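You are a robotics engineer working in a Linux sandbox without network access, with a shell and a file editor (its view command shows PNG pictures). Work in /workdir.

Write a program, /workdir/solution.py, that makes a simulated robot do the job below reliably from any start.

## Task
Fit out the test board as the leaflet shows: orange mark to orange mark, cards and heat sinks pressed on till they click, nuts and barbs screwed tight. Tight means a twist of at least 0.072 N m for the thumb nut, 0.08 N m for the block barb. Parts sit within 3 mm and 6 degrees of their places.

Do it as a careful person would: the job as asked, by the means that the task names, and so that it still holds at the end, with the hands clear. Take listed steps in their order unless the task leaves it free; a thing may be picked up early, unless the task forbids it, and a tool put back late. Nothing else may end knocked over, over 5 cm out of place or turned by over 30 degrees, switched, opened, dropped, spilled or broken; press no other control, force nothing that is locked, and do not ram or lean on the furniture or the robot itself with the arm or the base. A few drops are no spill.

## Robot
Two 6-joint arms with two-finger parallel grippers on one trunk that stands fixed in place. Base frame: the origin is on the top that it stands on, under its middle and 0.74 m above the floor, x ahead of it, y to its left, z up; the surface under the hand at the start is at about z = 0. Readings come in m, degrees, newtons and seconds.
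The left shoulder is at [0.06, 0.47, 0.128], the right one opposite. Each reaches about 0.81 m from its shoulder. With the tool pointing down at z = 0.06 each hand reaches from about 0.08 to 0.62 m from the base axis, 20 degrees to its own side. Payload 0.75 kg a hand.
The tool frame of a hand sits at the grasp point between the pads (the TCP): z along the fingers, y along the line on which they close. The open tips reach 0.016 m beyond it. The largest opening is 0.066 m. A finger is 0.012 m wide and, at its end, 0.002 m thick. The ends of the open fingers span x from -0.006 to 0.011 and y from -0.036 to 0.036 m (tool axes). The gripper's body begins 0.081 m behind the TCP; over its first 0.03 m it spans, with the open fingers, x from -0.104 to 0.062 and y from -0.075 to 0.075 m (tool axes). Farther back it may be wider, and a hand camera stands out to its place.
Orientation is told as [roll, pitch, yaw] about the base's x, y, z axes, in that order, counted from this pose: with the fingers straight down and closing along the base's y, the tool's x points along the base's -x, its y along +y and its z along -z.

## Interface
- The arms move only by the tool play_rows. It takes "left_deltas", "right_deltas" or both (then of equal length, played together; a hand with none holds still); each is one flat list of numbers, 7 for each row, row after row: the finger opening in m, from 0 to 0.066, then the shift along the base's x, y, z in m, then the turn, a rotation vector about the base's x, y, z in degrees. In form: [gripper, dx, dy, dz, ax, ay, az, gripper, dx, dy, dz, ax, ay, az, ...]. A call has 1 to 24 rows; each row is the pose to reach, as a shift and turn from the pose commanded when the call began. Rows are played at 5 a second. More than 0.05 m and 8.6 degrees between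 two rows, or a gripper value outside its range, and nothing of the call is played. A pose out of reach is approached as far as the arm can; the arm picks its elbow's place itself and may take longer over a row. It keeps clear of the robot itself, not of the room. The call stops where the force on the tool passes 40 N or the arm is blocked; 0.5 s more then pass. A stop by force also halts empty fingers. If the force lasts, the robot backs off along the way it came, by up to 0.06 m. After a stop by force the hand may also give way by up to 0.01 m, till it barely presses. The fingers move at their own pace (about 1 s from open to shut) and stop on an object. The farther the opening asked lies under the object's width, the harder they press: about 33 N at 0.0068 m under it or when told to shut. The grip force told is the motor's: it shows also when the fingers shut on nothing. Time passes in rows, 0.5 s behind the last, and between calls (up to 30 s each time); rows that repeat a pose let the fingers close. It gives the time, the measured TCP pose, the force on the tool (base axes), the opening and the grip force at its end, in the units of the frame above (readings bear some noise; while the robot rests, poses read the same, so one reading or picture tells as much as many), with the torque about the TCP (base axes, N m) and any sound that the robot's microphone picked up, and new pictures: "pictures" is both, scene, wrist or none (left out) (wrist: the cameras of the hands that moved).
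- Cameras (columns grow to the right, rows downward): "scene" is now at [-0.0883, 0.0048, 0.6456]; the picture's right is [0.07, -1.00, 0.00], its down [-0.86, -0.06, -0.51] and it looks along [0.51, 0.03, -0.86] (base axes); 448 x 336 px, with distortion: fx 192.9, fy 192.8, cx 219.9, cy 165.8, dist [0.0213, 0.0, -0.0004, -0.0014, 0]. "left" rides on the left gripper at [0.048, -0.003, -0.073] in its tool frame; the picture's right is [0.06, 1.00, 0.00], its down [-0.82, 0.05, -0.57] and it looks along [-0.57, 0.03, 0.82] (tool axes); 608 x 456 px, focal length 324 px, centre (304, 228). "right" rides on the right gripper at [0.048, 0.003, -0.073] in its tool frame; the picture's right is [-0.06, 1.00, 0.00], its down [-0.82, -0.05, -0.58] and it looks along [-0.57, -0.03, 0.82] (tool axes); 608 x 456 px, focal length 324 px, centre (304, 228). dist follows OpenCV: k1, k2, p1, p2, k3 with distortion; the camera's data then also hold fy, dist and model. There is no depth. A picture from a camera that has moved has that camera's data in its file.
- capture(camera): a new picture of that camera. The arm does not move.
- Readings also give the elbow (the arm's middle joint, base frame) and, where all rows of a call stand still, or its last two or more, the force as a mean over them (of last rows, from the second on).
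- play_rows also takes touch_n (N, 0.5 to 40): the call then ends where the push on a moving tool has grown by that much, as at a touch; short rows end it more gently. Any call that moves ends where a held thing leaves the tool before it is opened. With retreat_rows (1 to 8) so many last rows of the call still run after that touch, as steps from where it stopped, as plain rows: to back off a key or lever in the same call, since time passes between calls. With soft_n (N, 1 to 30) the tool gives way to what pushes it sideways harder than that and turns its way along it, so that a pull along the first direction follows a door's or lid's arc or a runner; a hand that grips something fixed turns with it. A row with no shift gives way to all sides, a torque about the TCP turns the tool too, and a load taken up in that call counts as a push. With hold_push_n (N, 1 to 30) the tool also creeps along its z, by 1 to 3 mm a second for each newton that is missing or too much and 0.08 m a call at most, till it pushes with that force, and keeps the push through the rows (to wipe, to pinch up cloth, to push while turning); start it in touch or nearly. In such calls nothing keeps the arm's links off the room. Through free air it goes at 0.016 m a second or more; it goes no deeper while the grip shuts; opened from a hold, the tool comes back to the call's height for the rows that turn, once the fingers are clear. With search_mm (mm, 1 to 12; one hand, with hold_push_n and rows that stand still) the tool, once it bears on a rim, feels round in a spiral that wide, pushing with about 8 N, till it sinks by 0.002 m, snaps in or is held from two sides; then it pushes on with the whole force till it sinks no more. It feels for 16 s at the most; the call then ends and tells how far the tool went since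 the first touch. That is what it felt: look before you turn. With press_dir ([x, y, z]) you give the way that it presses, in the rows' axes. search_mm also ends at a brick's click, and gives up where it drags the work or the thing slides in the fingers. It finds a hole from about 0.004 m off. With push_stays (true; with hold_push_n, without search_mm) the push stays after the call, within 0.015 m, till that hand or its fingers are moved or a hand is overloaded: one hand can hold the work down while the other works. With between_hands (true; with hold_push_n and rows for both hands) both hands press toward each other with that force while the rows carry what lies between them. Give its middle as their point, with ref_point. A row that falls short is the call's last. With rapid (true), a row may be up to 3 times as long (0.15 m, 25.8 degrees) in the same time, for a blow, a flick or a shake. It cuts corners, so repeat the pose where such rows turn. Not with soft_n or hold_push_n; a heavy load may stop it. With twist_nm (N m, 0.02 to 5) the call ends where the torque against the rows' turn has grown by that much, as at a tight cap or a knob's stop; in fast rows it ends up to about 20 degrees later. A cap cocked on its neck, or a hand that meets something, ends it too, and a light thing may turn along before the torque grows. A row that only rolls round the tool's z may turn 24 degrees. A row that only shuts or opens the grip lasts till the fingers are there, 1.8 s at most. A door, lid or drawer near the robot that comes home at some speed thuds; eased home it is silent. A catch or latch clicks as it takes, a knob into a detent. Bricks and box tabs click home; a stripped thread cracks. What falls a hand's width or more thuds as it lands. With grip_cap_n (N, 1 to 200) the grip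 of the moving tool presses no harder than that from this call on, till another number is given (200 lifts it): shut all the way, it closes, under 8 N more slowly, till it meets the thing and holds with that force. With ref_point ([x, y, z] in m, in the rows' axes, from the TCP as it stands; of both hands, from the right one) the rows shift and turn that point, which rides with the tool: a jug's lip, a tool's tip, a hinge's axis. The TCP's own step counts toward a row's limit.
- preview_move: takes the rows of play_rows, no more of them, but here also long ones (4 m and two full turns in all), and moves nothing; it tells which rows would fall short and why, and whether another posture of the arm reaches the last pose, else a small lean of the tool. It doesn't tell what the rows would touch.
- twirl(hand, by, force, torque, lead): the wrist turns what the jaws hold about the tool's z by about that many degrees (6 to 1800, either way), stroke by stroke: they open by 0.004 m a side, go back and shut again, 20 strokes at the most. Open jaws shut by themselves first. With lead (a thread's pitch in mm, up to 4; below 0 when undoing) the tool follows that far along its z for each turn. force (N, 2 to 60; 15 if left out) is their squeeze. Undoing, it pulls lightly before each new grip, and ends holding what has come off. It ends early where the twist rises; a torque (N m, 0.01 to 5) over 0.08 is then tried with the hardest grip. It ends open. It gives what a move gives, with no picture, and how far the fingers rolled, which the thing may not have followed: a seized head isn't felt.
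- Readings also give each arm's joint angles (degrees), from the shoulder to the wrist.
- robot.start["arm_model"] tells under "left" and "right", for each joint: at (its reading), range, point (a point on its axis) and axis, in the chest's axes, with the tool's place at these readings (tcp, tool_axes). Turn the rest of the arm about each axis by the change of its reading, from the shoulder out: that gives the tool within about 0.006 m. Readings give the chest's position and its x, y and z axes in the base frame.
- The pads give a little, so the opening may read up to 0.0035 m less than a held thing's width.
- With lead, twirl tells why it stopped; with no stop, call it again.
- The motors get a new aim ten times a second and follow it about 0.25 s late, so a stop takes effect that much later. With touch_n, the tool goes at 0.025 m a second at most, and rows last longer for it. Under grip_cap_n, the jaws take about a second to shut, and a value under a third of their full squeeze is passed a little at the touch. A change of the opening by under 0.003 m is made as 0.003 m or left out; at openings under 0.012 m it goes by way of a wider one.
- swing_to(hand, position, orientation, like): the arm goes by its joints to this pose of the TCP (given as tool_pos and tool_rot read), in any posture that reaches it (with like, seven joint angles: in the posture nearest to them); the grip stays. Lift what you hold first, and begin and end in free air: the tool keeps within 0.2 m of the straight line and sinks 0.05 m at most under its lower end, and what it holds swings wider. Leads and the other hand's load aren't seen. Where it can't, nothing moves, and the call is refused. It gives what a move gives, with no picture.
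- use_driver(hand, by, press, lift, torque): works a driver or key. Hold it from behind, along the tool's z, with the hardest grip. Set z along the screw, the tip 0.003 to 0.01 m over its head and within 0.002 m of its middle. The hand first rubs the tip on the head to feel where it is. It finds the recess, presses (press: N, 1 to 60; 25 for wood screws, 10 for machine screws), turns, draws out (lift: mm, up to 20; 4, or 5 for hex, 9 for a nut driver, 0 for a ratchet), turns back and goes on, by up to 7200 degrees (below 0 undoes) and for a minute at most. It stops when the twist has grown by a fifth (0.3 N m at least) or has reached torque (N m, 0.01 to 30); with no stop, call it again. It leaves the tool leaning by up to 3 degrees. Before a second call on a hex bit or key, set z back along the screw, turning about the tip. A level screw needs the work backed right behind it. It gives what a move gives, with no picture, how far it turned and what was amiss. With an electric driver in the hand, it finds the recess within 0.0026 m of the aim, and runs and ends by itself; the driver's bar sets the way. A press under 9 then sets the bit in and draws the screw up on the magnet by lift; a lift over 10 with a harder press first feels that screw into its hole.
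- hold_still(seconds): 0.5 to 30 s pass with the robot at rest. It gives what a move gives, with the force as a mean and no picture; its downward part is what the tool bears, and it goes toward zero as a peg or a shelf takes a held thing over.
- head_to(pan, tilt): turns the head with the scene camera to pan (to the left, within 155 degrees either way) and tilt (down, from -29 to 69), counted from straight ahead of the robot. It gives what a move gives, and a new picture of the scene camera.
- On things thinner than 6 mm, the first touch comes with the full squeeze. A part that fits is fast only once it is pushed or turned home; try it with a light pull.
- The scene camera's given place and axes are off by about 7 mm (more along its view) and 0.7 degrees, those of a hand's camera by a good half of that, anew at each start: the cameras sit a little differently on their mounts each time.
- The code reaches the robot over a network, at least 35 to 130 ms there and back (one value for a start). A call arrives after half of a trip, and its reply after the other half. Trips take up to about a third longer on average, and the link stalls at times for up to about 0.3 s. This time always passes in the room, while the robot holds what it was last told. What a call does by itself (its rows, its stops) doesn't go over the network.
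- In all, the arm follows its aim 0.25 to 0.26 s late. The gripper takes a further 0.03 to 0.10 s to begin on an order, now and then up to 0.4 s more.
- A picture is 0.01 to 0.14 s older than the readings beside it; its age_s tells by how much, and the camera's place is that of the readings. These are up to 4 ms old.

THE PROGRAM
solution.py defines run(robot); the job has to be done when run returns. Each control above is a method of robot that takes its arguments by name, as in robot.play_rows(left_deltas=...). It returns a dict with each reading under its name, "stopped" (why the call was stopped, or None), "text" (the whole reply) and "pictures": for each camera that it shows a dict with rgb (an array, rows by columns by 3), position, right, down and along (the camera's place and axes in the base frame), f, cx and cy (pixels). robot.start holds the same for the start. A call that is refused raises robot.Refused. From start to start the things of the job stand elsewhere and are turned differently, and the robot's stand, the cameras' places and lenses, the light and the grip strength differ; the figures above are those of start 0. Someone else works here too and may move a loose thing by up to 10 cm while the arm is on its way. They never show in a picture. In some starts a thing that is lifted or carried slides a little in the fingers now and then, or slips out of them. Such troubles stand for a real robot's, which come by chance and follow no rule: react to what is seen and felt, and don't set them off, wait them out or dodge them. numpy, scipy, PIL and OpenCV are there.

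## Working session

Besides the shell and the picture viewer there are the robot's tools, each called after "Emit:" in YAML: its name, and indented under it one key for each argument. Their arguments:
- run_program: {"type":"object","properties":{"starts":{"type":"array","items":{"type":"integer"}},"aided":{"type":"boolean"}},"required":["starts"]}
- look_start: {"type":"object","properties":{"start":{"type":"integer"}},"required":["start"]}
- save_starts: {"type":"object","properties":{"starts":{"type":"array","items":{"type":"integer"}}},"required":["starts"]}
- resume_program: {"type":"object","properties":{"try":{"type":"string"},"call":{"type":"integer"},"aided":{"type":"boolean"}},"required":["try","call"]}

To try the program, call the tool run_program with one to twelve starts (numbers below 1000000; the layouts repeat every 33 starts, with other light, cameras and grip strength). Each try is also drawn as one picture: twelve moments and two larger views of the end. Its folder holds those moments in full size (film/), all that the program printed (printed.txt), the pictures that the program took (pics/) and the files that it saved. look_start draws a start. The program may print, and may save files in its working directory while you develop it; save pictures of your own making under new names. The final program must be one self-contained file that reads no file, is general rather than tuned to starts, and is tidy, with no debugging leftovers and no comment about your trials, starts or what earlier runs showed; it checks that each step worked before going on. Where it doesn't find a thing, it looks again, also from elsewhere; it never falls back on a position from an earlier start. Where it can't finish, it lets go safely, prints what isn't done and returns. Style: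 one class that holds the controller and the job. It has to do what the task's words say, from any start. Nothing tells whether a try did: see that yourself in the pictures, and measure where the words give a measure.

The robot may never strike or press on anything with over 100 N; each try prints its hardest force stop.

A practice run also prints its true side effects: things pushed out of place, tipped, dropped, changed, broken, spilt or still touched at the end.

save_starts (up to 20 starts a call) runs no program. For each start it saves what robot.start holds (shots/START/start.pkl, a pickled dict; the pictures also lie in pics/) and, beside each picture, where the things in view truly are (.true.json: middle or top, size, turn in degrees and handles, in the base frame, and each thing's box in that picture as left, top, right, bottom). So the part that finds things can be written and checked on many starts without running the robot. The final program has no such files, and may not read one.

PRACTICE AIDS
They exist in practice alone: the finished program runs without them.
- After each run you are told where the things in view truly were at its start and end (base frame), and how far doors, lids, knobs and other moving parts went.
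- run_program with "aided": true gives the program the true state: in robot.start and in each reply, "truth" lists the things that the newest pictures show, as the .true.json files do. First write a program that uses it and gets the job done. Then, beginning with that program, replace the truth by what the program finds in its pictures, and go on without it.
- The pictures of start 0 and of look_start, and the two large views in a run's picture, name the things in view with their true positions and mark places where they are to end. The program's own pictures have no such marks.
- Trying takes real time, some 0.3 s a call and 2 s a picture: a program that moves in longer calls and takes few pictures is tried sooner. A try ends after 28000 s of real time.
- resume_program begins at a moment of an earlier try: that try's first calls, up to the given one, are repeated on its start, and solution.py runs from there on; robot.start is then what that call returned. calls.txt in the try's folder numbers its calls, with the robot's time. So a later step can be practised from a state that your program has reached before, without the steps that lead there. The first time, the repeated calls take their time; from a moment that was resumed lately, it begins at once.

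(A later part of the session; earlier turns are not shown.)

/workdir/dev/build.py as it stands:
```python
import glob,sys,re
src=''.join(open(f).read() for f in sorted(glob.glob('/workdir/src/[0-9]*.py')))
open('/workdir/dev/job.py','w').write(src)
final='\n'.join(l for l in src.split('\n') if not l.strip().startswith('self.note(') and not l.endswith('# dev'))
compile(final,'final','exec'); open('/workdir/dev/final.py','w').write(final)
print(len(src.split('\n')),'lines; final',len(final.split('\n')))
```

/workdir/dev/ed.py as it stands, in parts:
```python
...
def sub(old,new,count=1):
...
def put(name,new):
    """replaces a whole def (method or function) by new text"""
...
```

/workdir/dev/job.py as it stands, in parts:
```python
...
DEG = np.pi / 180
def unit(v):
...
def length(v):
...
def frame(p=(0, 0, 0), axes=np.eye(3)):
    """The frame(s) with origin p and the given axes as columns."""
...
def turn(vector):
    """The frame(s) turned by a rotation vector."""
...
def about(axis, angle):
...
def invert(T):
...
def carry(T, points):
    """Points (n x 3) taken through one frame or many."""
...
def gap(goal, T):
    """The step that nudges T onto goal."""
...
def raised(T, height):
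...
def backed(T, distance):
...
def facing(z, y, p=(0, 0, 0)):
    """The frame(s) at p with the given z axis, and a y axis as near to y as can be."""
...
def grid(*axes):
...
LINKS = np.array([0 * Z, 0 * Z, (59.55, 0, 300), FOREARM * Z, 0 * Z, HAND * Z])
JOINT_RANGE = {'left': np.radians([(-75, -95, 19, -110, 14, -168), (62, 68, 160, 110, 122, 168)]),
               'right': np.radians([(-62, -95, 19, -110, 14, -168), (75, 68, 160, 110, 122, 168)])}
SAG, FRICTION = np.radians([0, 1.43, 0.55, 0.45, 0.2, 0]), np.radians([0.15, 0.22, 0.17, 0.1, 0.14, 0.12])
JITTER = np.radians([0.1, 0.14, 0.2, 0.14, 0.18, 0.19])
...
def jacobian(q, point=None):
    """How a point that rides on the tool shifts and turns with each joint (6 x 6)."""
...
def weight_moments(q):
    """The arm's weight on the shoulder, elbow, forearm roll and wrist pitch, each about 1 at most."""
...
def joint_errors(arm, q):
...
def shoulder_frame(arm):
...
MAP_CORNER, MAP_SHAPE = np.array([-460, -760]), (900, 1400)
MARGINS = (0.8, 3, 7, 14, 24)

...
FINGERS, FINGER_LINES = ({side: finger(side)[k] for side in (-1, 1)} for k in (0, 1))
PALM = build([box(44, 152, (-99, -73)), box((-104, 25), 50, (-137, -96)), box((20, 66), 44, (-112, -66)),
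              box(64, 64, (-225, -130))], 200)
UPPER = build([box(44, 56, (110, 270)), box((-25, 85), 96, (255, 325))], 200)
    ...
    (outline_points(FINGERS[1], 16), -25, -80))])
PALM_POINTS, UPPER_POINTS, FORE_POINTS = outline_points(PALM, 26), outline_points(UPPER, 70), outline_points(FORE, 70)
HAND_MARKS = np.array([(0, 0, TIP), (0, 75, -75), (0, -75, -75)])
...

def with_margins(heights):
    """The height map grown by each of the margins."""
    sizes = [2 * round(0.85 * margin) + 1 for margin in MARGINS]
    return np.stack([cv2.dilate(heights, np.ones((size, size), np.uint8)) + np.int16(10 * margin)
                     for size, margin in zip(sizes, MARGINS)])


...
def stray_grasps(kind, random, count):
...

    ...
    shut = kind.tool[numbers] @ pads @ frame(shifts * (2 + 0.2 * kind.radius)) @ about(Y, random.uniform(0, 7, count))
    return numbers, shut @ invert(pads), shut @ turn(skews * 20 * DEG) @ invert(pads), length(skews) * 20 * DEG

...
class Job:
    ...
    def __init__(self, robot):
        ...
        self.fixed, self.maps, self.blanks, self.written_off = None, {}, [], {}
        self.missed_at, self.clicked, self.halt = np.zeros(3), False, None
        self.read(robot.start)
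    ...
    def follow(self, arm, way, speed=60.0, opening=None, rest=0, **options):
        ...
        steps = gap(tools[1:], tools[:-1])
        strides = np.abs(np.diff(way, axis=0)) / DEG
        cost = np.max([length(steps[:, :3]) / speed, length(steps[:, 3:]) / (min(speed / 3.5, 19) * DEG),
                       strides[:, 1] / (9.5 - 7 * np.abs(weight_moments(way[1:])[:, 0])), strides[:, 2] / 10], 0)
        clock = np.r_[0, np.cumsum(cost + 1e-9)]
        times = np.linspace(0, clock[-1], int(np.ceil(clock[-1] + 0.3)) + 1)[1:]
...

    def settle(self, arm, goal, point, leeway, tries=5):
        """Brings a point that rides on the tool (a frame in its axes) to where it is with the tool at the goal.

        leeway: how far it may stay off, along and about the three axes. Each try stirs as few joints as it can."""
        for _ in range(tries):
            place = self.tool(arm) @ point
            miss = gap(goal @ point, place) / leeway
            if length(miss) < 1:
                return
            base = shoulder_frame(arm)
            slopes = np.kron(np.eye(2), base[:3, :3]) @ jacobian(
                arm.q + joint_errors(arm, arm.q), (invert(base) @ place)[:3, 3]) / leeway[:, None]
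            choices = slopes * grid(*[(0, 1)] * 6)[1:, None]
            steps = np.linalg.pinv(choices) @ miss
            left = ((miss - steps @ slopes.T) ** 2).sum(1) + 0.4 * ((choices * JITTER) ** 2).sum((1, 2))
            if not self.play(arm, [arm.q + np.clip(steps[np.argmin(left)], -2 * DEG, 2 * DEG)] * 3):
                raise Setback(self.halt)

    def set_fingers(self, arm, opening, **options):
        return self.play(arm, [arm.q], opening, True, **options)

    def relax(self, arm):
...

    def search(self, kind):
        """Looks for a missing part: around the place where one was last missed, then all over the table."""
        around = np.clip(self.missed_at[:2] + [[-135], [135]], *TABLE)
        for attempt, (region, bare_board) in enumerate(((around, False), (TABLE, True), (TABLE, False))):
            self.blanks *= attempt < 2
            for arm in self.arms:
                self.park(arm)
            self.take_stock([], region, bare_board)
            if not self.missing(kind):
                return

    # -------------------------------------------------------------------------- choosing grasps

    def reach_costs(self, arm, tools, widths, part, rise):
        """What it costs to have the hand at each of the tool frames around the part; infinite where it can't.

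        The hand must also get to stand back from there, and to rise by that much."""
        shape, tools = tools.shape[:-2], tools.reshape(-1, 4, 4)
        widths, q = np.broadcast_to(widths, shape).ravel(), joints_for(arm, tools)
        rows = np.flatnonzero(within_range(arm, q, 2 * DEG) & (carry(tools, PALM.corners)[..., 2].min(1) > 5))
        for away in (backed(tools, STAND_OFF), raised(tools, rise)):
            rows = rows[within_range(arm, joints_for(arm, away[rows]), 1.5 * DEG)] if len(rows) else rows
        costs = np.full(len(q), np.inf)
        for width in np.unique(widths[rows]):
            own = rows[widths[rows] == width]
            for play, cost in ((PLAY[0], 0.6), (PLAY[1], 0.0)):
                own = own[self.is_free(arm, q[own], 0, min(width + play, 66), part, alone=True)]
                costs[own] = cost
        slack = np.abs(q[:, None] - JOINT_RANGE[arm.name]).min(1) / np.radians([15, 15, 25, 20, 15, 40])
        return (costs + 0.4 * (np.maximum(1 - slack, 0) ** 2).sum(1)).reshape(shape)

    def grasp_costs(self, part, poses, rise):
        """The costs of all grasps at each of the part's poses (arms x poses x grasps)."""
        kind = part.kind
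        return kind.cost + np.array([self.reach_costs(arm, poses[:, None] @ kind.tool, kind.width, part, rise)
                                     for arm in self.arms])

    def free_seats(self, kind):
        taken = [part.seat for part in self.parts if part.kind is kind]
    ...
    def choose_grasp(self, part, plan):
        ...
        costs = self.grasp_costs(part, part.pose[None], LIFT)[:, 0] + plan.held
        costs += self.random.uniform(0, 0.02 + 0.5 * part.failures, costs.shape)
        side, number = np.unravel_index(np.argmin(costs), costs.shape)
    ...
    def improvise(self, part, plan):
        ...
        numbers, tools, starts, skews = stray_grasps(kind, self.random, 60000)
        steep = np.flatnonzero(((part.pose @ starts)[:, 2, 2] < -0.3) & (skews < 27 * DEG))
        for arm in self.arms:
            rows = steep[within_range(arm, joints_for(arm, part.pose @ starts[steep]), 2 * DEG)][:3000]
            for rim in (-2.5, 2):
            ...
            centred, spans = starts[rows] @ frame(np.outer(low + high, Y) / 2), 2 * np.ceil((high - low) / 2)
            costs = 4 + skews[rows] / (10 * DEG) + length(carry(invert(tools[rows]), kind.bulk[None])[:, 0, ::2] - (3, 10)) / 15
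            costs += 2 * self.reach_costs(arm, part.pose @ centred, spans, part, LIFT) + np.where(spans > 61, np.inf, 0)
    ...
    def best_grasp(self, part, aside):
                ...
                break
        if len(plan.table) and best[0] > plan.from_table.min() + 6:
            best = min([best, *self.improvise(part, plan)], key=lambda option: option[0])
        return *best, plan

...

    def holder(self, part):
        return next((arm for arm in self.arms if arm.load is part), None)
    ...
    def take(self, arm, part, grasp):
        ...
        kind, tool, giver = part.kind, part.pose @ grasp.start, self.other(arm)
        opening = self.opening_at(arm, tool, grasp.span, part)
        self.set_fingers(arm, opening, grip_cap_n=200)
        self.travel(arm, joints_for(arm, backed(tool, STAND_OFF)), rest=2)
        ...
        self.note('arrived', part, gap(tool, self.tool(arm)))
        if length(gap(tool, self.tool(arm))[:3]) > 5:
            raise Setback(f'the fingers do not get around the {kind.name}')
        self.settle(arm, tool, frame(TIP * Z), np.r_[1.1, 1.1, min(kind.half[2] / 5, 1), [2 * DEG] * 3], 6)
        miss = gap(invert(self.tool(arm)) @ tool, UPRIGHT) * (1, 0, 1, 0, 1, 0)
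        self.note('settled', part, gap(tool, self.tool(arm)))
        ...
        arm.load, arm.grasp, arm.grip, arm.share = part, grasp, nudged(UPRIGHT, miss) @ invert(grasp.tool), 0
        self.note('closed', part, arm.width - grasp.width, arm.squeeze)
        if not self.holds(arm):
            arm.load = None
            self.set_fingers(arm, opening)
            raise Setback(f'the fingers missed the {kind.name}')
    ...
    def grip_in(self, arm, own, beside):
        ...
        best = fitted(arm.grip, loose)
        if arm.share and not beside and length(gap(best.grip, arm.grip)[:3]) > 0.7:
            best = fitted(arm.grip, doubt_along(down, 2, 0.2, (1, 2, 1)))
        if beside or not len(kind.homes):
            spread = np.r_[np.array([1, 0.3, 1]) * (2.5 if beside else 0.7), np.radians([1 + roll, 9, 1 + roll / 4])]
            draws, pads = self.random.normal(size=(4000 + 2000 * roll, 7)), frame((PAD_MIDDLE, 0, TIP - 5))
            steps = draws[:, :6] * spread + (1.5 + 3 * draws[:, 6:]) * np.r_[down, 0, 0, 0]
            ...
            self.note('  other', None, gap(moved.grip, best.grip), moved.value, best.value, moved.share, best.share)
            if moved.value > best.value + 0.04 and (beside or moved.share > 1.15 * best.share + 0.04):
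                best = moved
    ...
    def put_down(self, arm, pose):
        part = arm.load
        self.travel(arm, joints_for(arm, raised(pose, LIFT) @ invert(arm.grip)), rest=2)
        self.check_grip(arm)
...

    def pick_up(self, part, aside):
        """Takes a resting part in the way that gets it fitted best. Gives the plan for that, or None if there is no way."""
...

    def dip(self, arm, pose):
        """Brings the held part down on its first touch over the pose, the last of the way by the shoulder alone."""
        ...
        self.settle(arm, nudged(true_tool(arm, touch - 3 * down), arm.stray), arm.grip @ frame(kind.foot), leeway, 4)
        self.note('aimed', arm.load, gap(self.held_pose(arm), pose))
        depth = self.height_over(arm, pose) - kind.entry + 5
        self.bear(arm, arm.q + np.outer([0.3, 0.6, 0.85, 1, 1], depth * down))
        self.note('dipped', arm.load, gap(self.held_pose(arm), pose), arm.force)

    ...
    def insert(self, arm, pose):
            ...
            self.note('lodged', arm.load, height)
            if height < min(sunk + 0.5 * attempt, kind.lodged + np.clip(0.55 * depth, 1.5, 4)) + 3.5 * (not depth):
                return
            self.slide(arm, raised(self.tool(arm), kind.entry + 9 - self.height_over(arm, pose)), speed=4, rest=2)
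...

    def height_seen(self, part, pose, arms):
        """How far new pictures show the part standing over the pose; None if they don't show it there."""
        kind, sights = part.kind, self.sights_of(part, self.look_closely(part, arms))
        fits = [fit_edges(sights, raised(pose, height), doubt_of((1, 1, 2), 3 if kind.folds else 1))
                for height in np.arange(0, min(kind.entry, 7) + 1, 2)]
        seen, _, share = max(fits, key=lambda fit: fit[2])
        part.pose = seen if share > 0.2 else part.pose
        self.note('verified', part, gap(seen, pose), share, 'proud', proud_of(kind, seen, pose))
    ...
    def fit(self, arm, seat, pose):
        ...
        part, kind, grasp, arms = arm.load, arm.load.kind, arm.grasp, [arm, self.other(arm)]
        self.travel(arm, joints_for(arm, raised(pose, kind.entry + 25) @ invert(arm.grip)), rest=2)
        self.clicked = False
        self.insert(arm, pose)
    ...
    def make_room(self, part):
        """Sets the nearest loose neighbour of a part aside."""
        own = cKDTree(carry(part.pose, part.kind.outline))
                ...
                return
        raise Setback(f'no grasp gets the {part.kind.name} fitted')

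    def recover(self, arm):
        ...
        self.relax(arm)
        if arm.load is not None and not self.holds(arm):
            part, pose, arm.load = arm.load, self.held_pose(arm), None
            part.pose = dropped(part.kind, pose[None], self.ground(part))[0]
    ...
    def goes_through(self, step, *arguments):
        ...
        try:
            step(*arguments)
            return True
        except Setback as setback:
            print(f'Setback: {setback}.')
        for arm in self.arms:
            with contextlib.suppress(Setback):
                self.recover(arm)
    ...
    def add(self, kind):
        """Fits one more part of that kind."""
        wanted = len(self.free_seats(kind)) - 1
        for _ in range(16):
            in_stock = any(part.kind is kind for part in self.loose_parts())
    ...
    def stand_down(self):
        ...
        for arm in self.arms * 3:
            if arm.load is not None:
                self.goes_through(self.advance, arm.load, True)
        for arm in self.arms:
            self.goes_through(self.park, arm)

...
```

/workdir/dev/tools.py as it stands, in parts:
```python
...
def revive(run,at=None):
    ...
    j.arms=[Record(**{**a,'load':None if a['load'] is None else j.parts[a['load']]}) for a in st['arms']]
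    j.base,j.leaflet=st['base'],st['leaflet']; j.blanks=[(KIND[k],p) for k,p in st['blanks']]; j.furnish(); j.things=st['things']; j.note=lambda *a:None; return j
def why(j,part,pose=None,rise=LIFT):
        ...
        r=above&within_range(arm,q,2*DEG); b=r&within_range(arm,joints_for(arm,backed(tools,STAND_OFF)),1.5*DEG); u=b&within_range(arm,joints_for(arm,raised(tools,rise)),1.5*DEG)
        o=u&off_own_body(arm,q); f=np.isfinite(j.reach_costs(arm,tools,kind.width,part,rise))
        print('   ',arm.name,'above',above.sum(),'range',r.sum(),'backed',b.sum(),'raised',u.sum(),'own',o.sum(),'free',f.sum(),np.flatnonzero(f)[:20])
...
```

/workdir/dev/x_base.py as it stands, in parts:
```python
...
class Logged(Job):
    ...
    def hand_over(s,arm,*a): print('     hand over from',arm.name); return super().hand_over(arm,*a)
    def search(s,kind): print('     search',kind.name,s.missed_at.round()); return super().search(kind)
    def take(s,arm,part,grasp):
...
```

```bash
cd /workdir; cp -r src src_bak4; cd dev; cat > /tmp/x.py <<'E'
from ed import *
# --- hand model
sub("""PALM = build([box(44, 152, (-99, -73)), box((-104, 25), 50, (-137, -96)), box((20, 66), 44, (-112, -66)),
              box(64, 64, (-225, -130))], 200)""","""PALM = build([box(44, 152, (-99, -73)), box((-104, 25), 50, (-137, -96)), box((-124, -60), 50, (-145, -112)),
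              box((20, 66), 44, (-112, -66)), box(64, 64, (-225, -130))], 200)""")
sub("""PALM_POINTS, UPPER_POINTS, FORE_POINTS = outline_points(PALM, 26), outline_points(UPPER, 70), outline_points(FORE, 70)""",
"""PALM_POINTS = np.vstack([outline_points(build(PALM.pieces[:-1], 200), 18), outline_points(build(PALM.pieces[-1:], 200), 40)])
UPPER_POINTS, FORE_POINTS = outline_points(UPPER, 70), outline_points(FORE, 70)""")
sub("MARGINS = (0.8, 3, 7, 14, 24)","MARGINS, SIDE_MARGINS = (0.8, 3, 7, 14, 24), (1, 3, 8, 12, 20)")
put('with_margins','''
def with_margins(heights):
    """The height map grown by each of the margins."""
    return np.stack([cv2.dilate(heights, np.ones((2 * side + 1,) * 2, np.uint8)) + np.int16(10 * margin)
                     for side, margin in zip(SIDE_MARGINS, MARGINS)])
''')
sub("np.radians([(-75, -95, 19","np.radians([(-75.5, -95, 19")
sub("(75, 68, 160, 110, 122, 168)","(75.5, 68, 160, 110, 122, 168)")
# --- motion
sub("""        The more of the arm's weight the shoulder bears, the slower it turns.\"\"\"""","""        The more weight the shoulder bears, the slower it turns, above all when it lifts a large part.\"\"\"""")
sub("""        strides = np.abs(np.diff(way, axis=0)) / DEG
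        cost = np.max([length(steps[:, :3]) / speed, length(steps[:, 3:]) / (min(speed / 3.5, 19) * DEG),
                       strides[:, 1] / (9.5 - 7 * np.abs(weight_moments(way[1:])[:, 0])), strides[:, 2] / 10], 0)
""","""        strides = np.diff(way, axis=0) / DEG
        heavy = (strides[:, 1] < 0) & (arm.load is not None and arm.load.kind.radius > 50)
        pace = np.maximum(9.5 - (7 + 2.3 * heavy) * np.abs(weight_moments(way[1:])[:, 0]), 0.6)
        cost = np.max([length(steps[:, :3]) / speed, length(steps[:, 3:]) / (min(speed / 3.5, 19) * DEG),
                       np.abs(strides[:, 1]) / pace, np.abs(strides[:, 2]) / 10], 0)
""")
put('settle','''
    def settle(self, arm, goal, point, leeway, tries=5):
        """Brings a point that rides on the tool (a frame in its axes) to where it is with the tool at the goal.

        leeway: how far it may stay off, along and about the three axes. Each try stirs the joints as little as it can."""
        for _ in range(tries):
            place = self.tool(arm) @ point
            miss = gap(goal @ point, place) / leeway
            if length(miss) < 1:
                return
            base = shoulder_frame(arm)
            slopes = np.kron(np.eye(2), base[:3, :3]) @ jacobian(
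                arm.q + joint_errors(arm, arm.q), (invert(base) @ place)[:3, 3]) / leeway[:, None]
            choices = slopes * grid(*[(0, 1)] * 6)[1:, None]
            effort = 0.01 * (slopes ** 2).sum(0) + 0.2 / (2 * DEG) ** 2
            steps = np.linalg.solve(choices.transpose(0, 2, 1) @ choices + np.diag(effort), (miss @ choices)[..., None])[..., 0]
            left = ((miss - steps @ slopes.T) ** 2).sum(1) + steps ** 2 @ effort + 0.4 * ((choices * JITTER) ** 2).sum((1, 2))
            step = steps[np.argmin(left)]
            if not self.play(arm, [arm.q + step / max(np.abs(step).max() / (4 * DEG), 1)] * 3):
                raise Setback(self.halt)
''')
sub("self.missed_at, self.clicked, self.halt = np.zeros(3), False, None","self.missed_at, self.sought, self.mishaps, self.clicked, self.halt = None, None, [], False, None")
# --- planning
put('reach_costs','''
    def reach_costs(self, arm, tools, widths, part, rise):
        """What it costs to have the hand at each of the tool frames around the part; infinite where it can't.

        The hand must also get to stand back from there, and to rise by that much. Frames cost more near the ends of
        the joints' ranges, with the elbow almost stretched, and near to those at which something has gone wrong."""
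        shape, tools = tools.shape[:-2], tools.reshape(-1, 4, 4)
        widths, q = np.broadcast_to(widths, shape).ravel(), joints_for(arm, tools)
        rows = np.flatnonzero(within_range(arm, q) & (carry(tools, PALM.corners)[..., 2].min(1) > 5))
        ends = np.repeat(q[None], 3, 0)
        if len(rows):
            ends[1:, rows] = joints_for(arm, backed(tools[rows], STAND_OFF)), joints_for(arm, raised(tools[rows], rise))
        rows, costs = rows[within_range(arm, ends[:, rows], 0.3 * DEG).all(0)], np.full(len(q), np.inf)
        for width in np.unique(widths[rows]):
            own = rows[widths[rows] == width]
            for end, play, cost in ((0, PLAY[0], np.inf), (1, PLAY[0], 0.6), (0, PLAY[1], 0.0)):
                own = own[self.is_free(arm, ends[end, own], 0, min(width + play, 66), part, alone=True)]
                costs[own] = cost
        slack = np.abs(ends[..., None, :] - JOINT_RANGE[arm.name]).min(2) / DEG
        costs += 0.4 * (np.maximum(1 - slack[0] / (15, 15, 15, 20, 15, 40), 0) ** 2).sum(1)
        costs += np.maximum(2.5 - slack.min((0, 2)), 0) + np.maximum(1.85 - q[:, 2] / (29 * DEG), 0) ** 2
        for mishap in self.mishaps:
            costs += 1.5 * (length(carry(tools, HAND_MARKS) - carry(mishap, HAND_MARKS)).mean(1) < 22)
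        return costs.reshape(shape)
''')
sub("costs += self.random.uniform(0, 0.02 + 0.5 * part.failures, costs.shape)","costs += self.random.uniform(0, 0.02, costs.shape)")
sub("steep = np.flatnonzero(((part.pose @ starts)[:, 2, 2] < -0.3) & (skews < 27 * DEG))","steep = np.flatnonzero(((part.pose @ starts)[:, 2, 2] < -0.3) & (skews < 45 * DEG))")
sub("rows = steep[within_range(arm, joints_for(arm, part.pose @ starts[steep]), 2 * DEG)][:3000]","rows = steep[within_range(arm, joints_for(arm, part.pose @ starts[steep]))][:3000]")
sub("costs = 4 + skews[rows] / (10 * DEG) +","costs = 4 + skews[rows] / (4 * DEG) +")
sub("shut @ turn(skews * 20 * DEG) @ invert(pads), length(skews) * 20 * DEG","shut @ turn(skews * 24 * DEG) @ invert(pads), length(skews) * 24 * DEG")
sub("""        if len(plan.table) and best[0] > plan.from_table.min() + 6:
            best = min([best, *self.improvise(part, plan)], key=lambda option: option[0])
""","""        for bar in (6, 12, 20, 30):
            if len(plan.table) and best[0] > plan.from_table.min() + bar:
                best = min([best, *self.improvise(part, plan)], key=lambda option: option[0])
""")
# --- handling
sub('''    def holder(self, part):''','''    def make_do(self, arm):
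        """Where the shut fingers have their part by another width than they should, takes that as a hold to carry it by."""
        if not self.holds(arm) and arm.opening == 0 and arm.width > 2:
            arm.grasp = Record(tool=arm.grasp.tool, width=arm.width + 1, fits=False)

    def holder(self, part):''')
sub("""        opening = self.opening_at(arm, tool, grasp.span, part)
        self.set_fingers""","""        opening, self.sought = self.opening_at(arm, tool, grasp.span, part), tool
        self.set_fingers""")
sub("""        if length(gap(tool, self.tool(arm))[:3]) > 5:
            raise Setback(f'the fingers do not get around the {kind.name}')
        self.settle(arm, tool, frame(TIP * Z), np.r_[1.1, 1.1, min(kind.half[2] / 5, 1), [2 * DEG] * 3], 6)
""","""        for bar, tries in ((9, 1), (4, 5)):
            if length(gap(tool, self.tool(arm))[:3]) > bar:
                raise Setback(f'the fingers do not get around the {kind.name}')
            self.settle(arm, tool, frame(TIP * Z), np.r_[1.1, 1.1, min(kind.half[2] / 5, 1), [2 * DEG] * 3], tries)
""")
sub("""        self.note('closed', part, arm.width - grasp.width, arm.squeeze)
""","""        self.note('closed', part, arm.width - grasp.width, arm.squeeze)
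        if grasp.start is not grasp.tool:
            self.make_do(arm)
""")
sub("""        if arm.share and not beside and length(gap(best.grip, arm.grip)[:3]) > 0.7:
            best = fitted(arm.grip, doubt_along(down, 2, 0.2, (1, 2, 1)))
""","""        if arm.share and not beside and length(gap(best.grip, arm.grip)[:3]) > 0.7:
            best = fitted(arm.grip, doubt_along(down, 2, 0.2, (1, 2, 1)))
            if max(gap(best.grip, grip)[:3] @ down for grip in (arm.grip, invert(arm.grasp.tool))) < -0.8:
                best = fitted(arm.grip, doubt_of(0.1, 0.5))
""")
sub("if moved.value > best.value + 0.04 and (beside or moved.share > 1.15 * best.share + 0.04):",
    "if moved.value > best.value + 0.04 and moved.share > (0.9 * best.share if beside else 1.15 * best.share + 0.04):")
sub("""        part = arm.load
        self.travel(arm, joints_for(arm, raised(pose, LIFT) @ invert(arm.grip)), rest=2)""","""        part, self.sought = arm.load, pose @ invert(arm.grip)
        self.travel(arm, joints_for(arm, raised(self.sought, LIFT)), rest=2)""")
sub("""        self.travel(arm, joints_for(arm, raised(pose, kind.entry + 25) @ invert(arm.grip)), rest=2)
        self.clicked = False""","""        self.sought, self.clicked = pose @ invert(arm.grip), False
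        self.travel(arm, joints_for(arm, raised(self.sought, kind.entry + 25)), rest=2)""")
sub("""        if arm.load is not None and not self.holds(arm):
            part, pose, arm.load""","""        if arm.load is not None:
            self.make_do(arm)
        if arm.load is not None and not self.holds(arm):
            part, pose, arm.load""")
sub("""        try:
            step(*arguments)
            return True
        except Setback as setback:
            print(f'Setback: {setback}.')
""","""        self.sought = None
        try:
            step(*arguments)
            return True
        except Setback as setback:
            print(f'Setback: {setback}.')
        self.mishaps += [self.sought] * (self.sought is not None)
""")
sub("""        wanted = len(self.free_seats(kind)) - 1
""","""        wanted, self.mishaps = len(self.free_seats(kind)) - 1, []
""")
# --- fitting
sub("""        self.note('aimed', arm.load, gap(self.held_pose(arm), pose))
""","""        self.note('aimed', arm.load, gap(self.held_pose(arm), pose))
        if self.off_line(arm, pose) > 3.5:
            raise Setback(f'the {kind.name} does not get over its place')
""")
sub('''    def dip(self, arm, pose):''','''    def off_line(self, arm, pose):
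        foot = frame(arm.load.kind.foot)
        return length(gap(self.held_pose(arm) @ foot, pose @ foot)[:2])

    def dip(self, arm, pose):''')
sub("""            if height < min(sunk + 0.5 * attempt, kind.lodged + np.clip(0.55 * depth, 1.5, 4)) + 3.5 * (not depth):
                return""","""            bar = min(sunk + 0.5 * attempt, kind.lodged + np.clip(0.55 * depth, 1.5, 4)) + 3.5 * (not depth)
            if height < bar and self.off_line(arm, pose) < 3 + 0.02 * kind.radius:
                return""")
sub("""    def height_seen(self, part, pose, arms):
        \"\"\"How far new pictures show the part standing over the pose; None if they don't show it there.\"\"\"""",
"""    def height_seen(self, part, pose, arms):
        \"\"\"How far new pictures show the part standing over the pose; None if they don't show it there.

        Of fits that are about as good, the one nearest to its noted height counts.\"\"\"""")
sub("seen, _, share = max(fits, key=lambda fit: fit[2])\n        part.pose = seen if","seen, _, share = max(fits, key=lambda fit: fit[2] - 0.012 * abs(gap(fit[0], part.pose)[2]))\n        part.pose = seen if")
# --- search
put('search','''
    def search(self, kind):
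        """Looks for a missing part: around the place where one has just been missed, then all over the table."""
        places, self.missed_at = [self.missed_at] * (self.missed_at is not None), None
        stages = [(np.clip(place[:2] + [[-135], [135]], *TABLE), False) for place in places] + [(TABLE, True), (TABLE, False)]
        for stages_left, (region, bare_board) in enumerate(stages, 1 - len(stages)):
            self.blanks *= bool(stages_left)
            for arm in self.arms:
                self.park(arm)
            self.take_stock([], region, bare_board)
            if not self.missing(kind):
                return
''')
sub("""    def pick_up(self, part, aside):""",'''    def pushes(self, arm, part, shift):
        """The cost and the frame at which the shut fingertips best begin to push a resting part by the shift."""
        way, draw, count = unit(shift), self.random.uniform, 1500
        points = carry(part.pose, part.kind.outline)
        low, middle, high = points[:, 2].min(), part.pose[:3, 3], points[:, 2].max()
        tips = middle + way * (((points - middle) @ way).min() + draw(-10, 2, (count, 1)))
        tips[:, 2] = draw(low + 2, high - 2, count)
        axes = facing(np.c_[self.random.normal(0, 0.6, (count, 2)), -np.ones(count)], about(Z, draw(0, 7, count))[:, :3, 1], tips)
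        tools, model = axes @ frame((-PAD_MIDDLE, 0, -TIP)), [(part.kind.model, part.pose)]
        fingers = carry(tools, hand_points(0)[0][hand_points(0)[1] < 2])
        tools = tools[~touching(fingers, 1.2, model).any(1) & touching(fingers + 7 * way, 0, model).any(1)]
        costs = (tools[:, 2, 3] + TIP * tools[:, 2, 2] - low) / (high - low) + tools[:, 2, 2]
        for share in (0, 0.5, 1) * bool(len(tools)):
            costs += self.reach_costs(arm, frame(share * (shift + 4 * way)) @ tools, -PLAY[0], part, LIFT)
        return (costs.min(), tools[np.argmin(costs)]) if len(tools) else (np.inf, None)

    def shove(self, part):
        """Pushes a part that no grasp gets at to a place where one does."""
        kind, ground, options = part.kind, self.ground(part), []
        shifts = about(Z, np.arange(24) * np.pi / 12)[:, None, :3, 0] * np.arange(8, 65, 8)[:, None]
        poses = dropped(kind, (frame(shifts) @ part.pose).reshape(-1, 4, 4), ground).reshape(24, -1, 4, 4)
        clear = np.logical_and.accumulate(poses[..., 2, 3] < part.pose[2, 3] + 1.5, 1) & (length(shifts) > 10)
        shifts, poses = shifts[clear], poses[clear]
        gains = self.grasp_costs(part, poses, LIFT).min((0, 2)) + length(shifts) / 60 if len(poses) else []
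        for k in np.argsort(gains)[:min(np.isfinite(gains).sum(), 20)]:
            for arm in self.free_arms():
                cost, tool = self.pushes(arm, part, shifts[k])
                options.append((cost + gains[k], arm, tool, k))
        cost, arm, tool, k = min(options, key=lambda option: option[0], default=[np.inf] * 4)
        self.note('shove', part, cost, len(poses), np.isfinite(gains).sum())
        if not np.isfinite(cost):
            raise Setback(f'no grasp gets the {kind.name} fitted')
        self.sought = tool
        self.set_fingers(arm, 0)
        self.travel(arm, joints_for(arm, backed(tool, STAND_OFF)), rest=2)
        self.look(arm)
        self.slide(arm, backed(tool, 0.8 * STAND_OFF), backed(tool, 4), tool, speed=6, rest=2)
        self.settle(arm, tool, frame(TIP * Z), np.r_[1.1, 1.1, 1.1, [3 * DEG] * 3])
        self.slide(arm, frame(shifts[k] + 4 * unit(shifts[k])) @ tool, speed=3, rest=2)
        part.pose = poses[k]
        self.slide(arm, backed(self.tool(arm), STAND_OFF), speed=8, rest=2)

    def pick_up(self, part, aside):''')
sub('''        """Sets the nearest loose neighbour of a part aside."""''','''        """Sets the nearest loose neighbour of a part aside; failing that, pushes the part itself into the open."""''')
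sub("""                return
        raise Setback(f'no grasp gets the {part.kind.name} fitted')""","""                return
        self.shove(part)""")
E
PYTHONPATH=. python3 /tmp/x.py && cd .. && python3 dev/build.py && cd dev && sed -i "s/print('     search',kind.name,s.missed_at.round())/print('     search',kind.name,s.missed_at)/" x_base.py && sed -i "s/j.note=lambda \*a:None; return j/j.note=lambda *a:None; j.mishaps=[]; return j/" tools.py && cat > /tmp/a.py <<'E'
from tools import *
print(len(PALM_POINTS),len(hand_points(30)[0]))
for run,n,name in (('028_start48',539,'mounting spring'),('028_start41',1340,'block barb'),('028_start53',1028,'thumb nut')):
    j=revive(run); p=max([p for p in j.parts if p.kind.name==name and p.seat is None],key=lambda p:p.failures)
    j.note=lambda *a:print('   ',a[0],a[2:])
    for _ in range(2):
        t=time.process_time(); c,arm,g,plan=j.best_grasp(p,False); print(run,c,arm.name,gname(p.kind,g),'%.1fs'%(time.process_time()-t))
    class Stop(Exception): pass
    def sf(arm,o): print('   would push with',arm.name,j.sought[:3,3].round(),j.sought[:3,2].round(2),'part',p.pose[:3,3].round()); raise Stop
    j.set_fingers=sf; t=time.process_time()
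    try: j.shove(p)
    except (Stop,Setback) as e: print('   ',e,'%.1fs'%(time.process_time()-t))
E
./py /tmp/a.py
```

```text
2559 lines; final 2536
244 436
028_start48 inf left 0 1.4s
028_start48 inf left 0 1.4s
    shove (inf, 0, np.int64(0))
    no grasp gets the mounting spring fitted 0.0s
028_start41 inf left 0 1.1s
028_start41 inf left 0 1.0s
    shove (inf, 151, np.int64(0))
    no grasp gets the block barb fitted 0.3s
028_start53 inf left 0 2.0s
028_start53 inf left 0 2.1s
    shove (np.float64(inf), 14, np.int64(4))
    no grasp gets the thumb nut fitted 1.7s
```

```bash
cd /workdir; ls; wc -l src/*.py; cat solution.py; ls runs | tail -15
```

```text
dev
pics
runs
shots
solution.py
src
src_bak1
src_bak2
src_bak3
src_bak4
start0
v
   242 src/10_geometry.py
   110 src/15_solids.py
    33 src/20_pads.py
   145 src/22_room.py
   207 src/24_parts.py
   112 src/30_camera.py
    95 src/35_fit.py
   251 src/40_search.py
   438 src/60_robot.py
   203 src/70_find.py
   151 src/75_plan.py
   253 src/80_handle.py
   318 src/85_fit.py
  2558 total
import sys; sys.path.insert(0,'/workdir/dev')
from x_base import *
def run(robot):
    Logged.patience=450; Logged.limit=2800
    Logged(robot).job()
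027_start20
027_start23
027_start5
027_start6
027_start8
028_start35
028_start36
028_start38
028_start41
028_start46
028_start47
028_start48
028_start53
028_start56
028_start62
```

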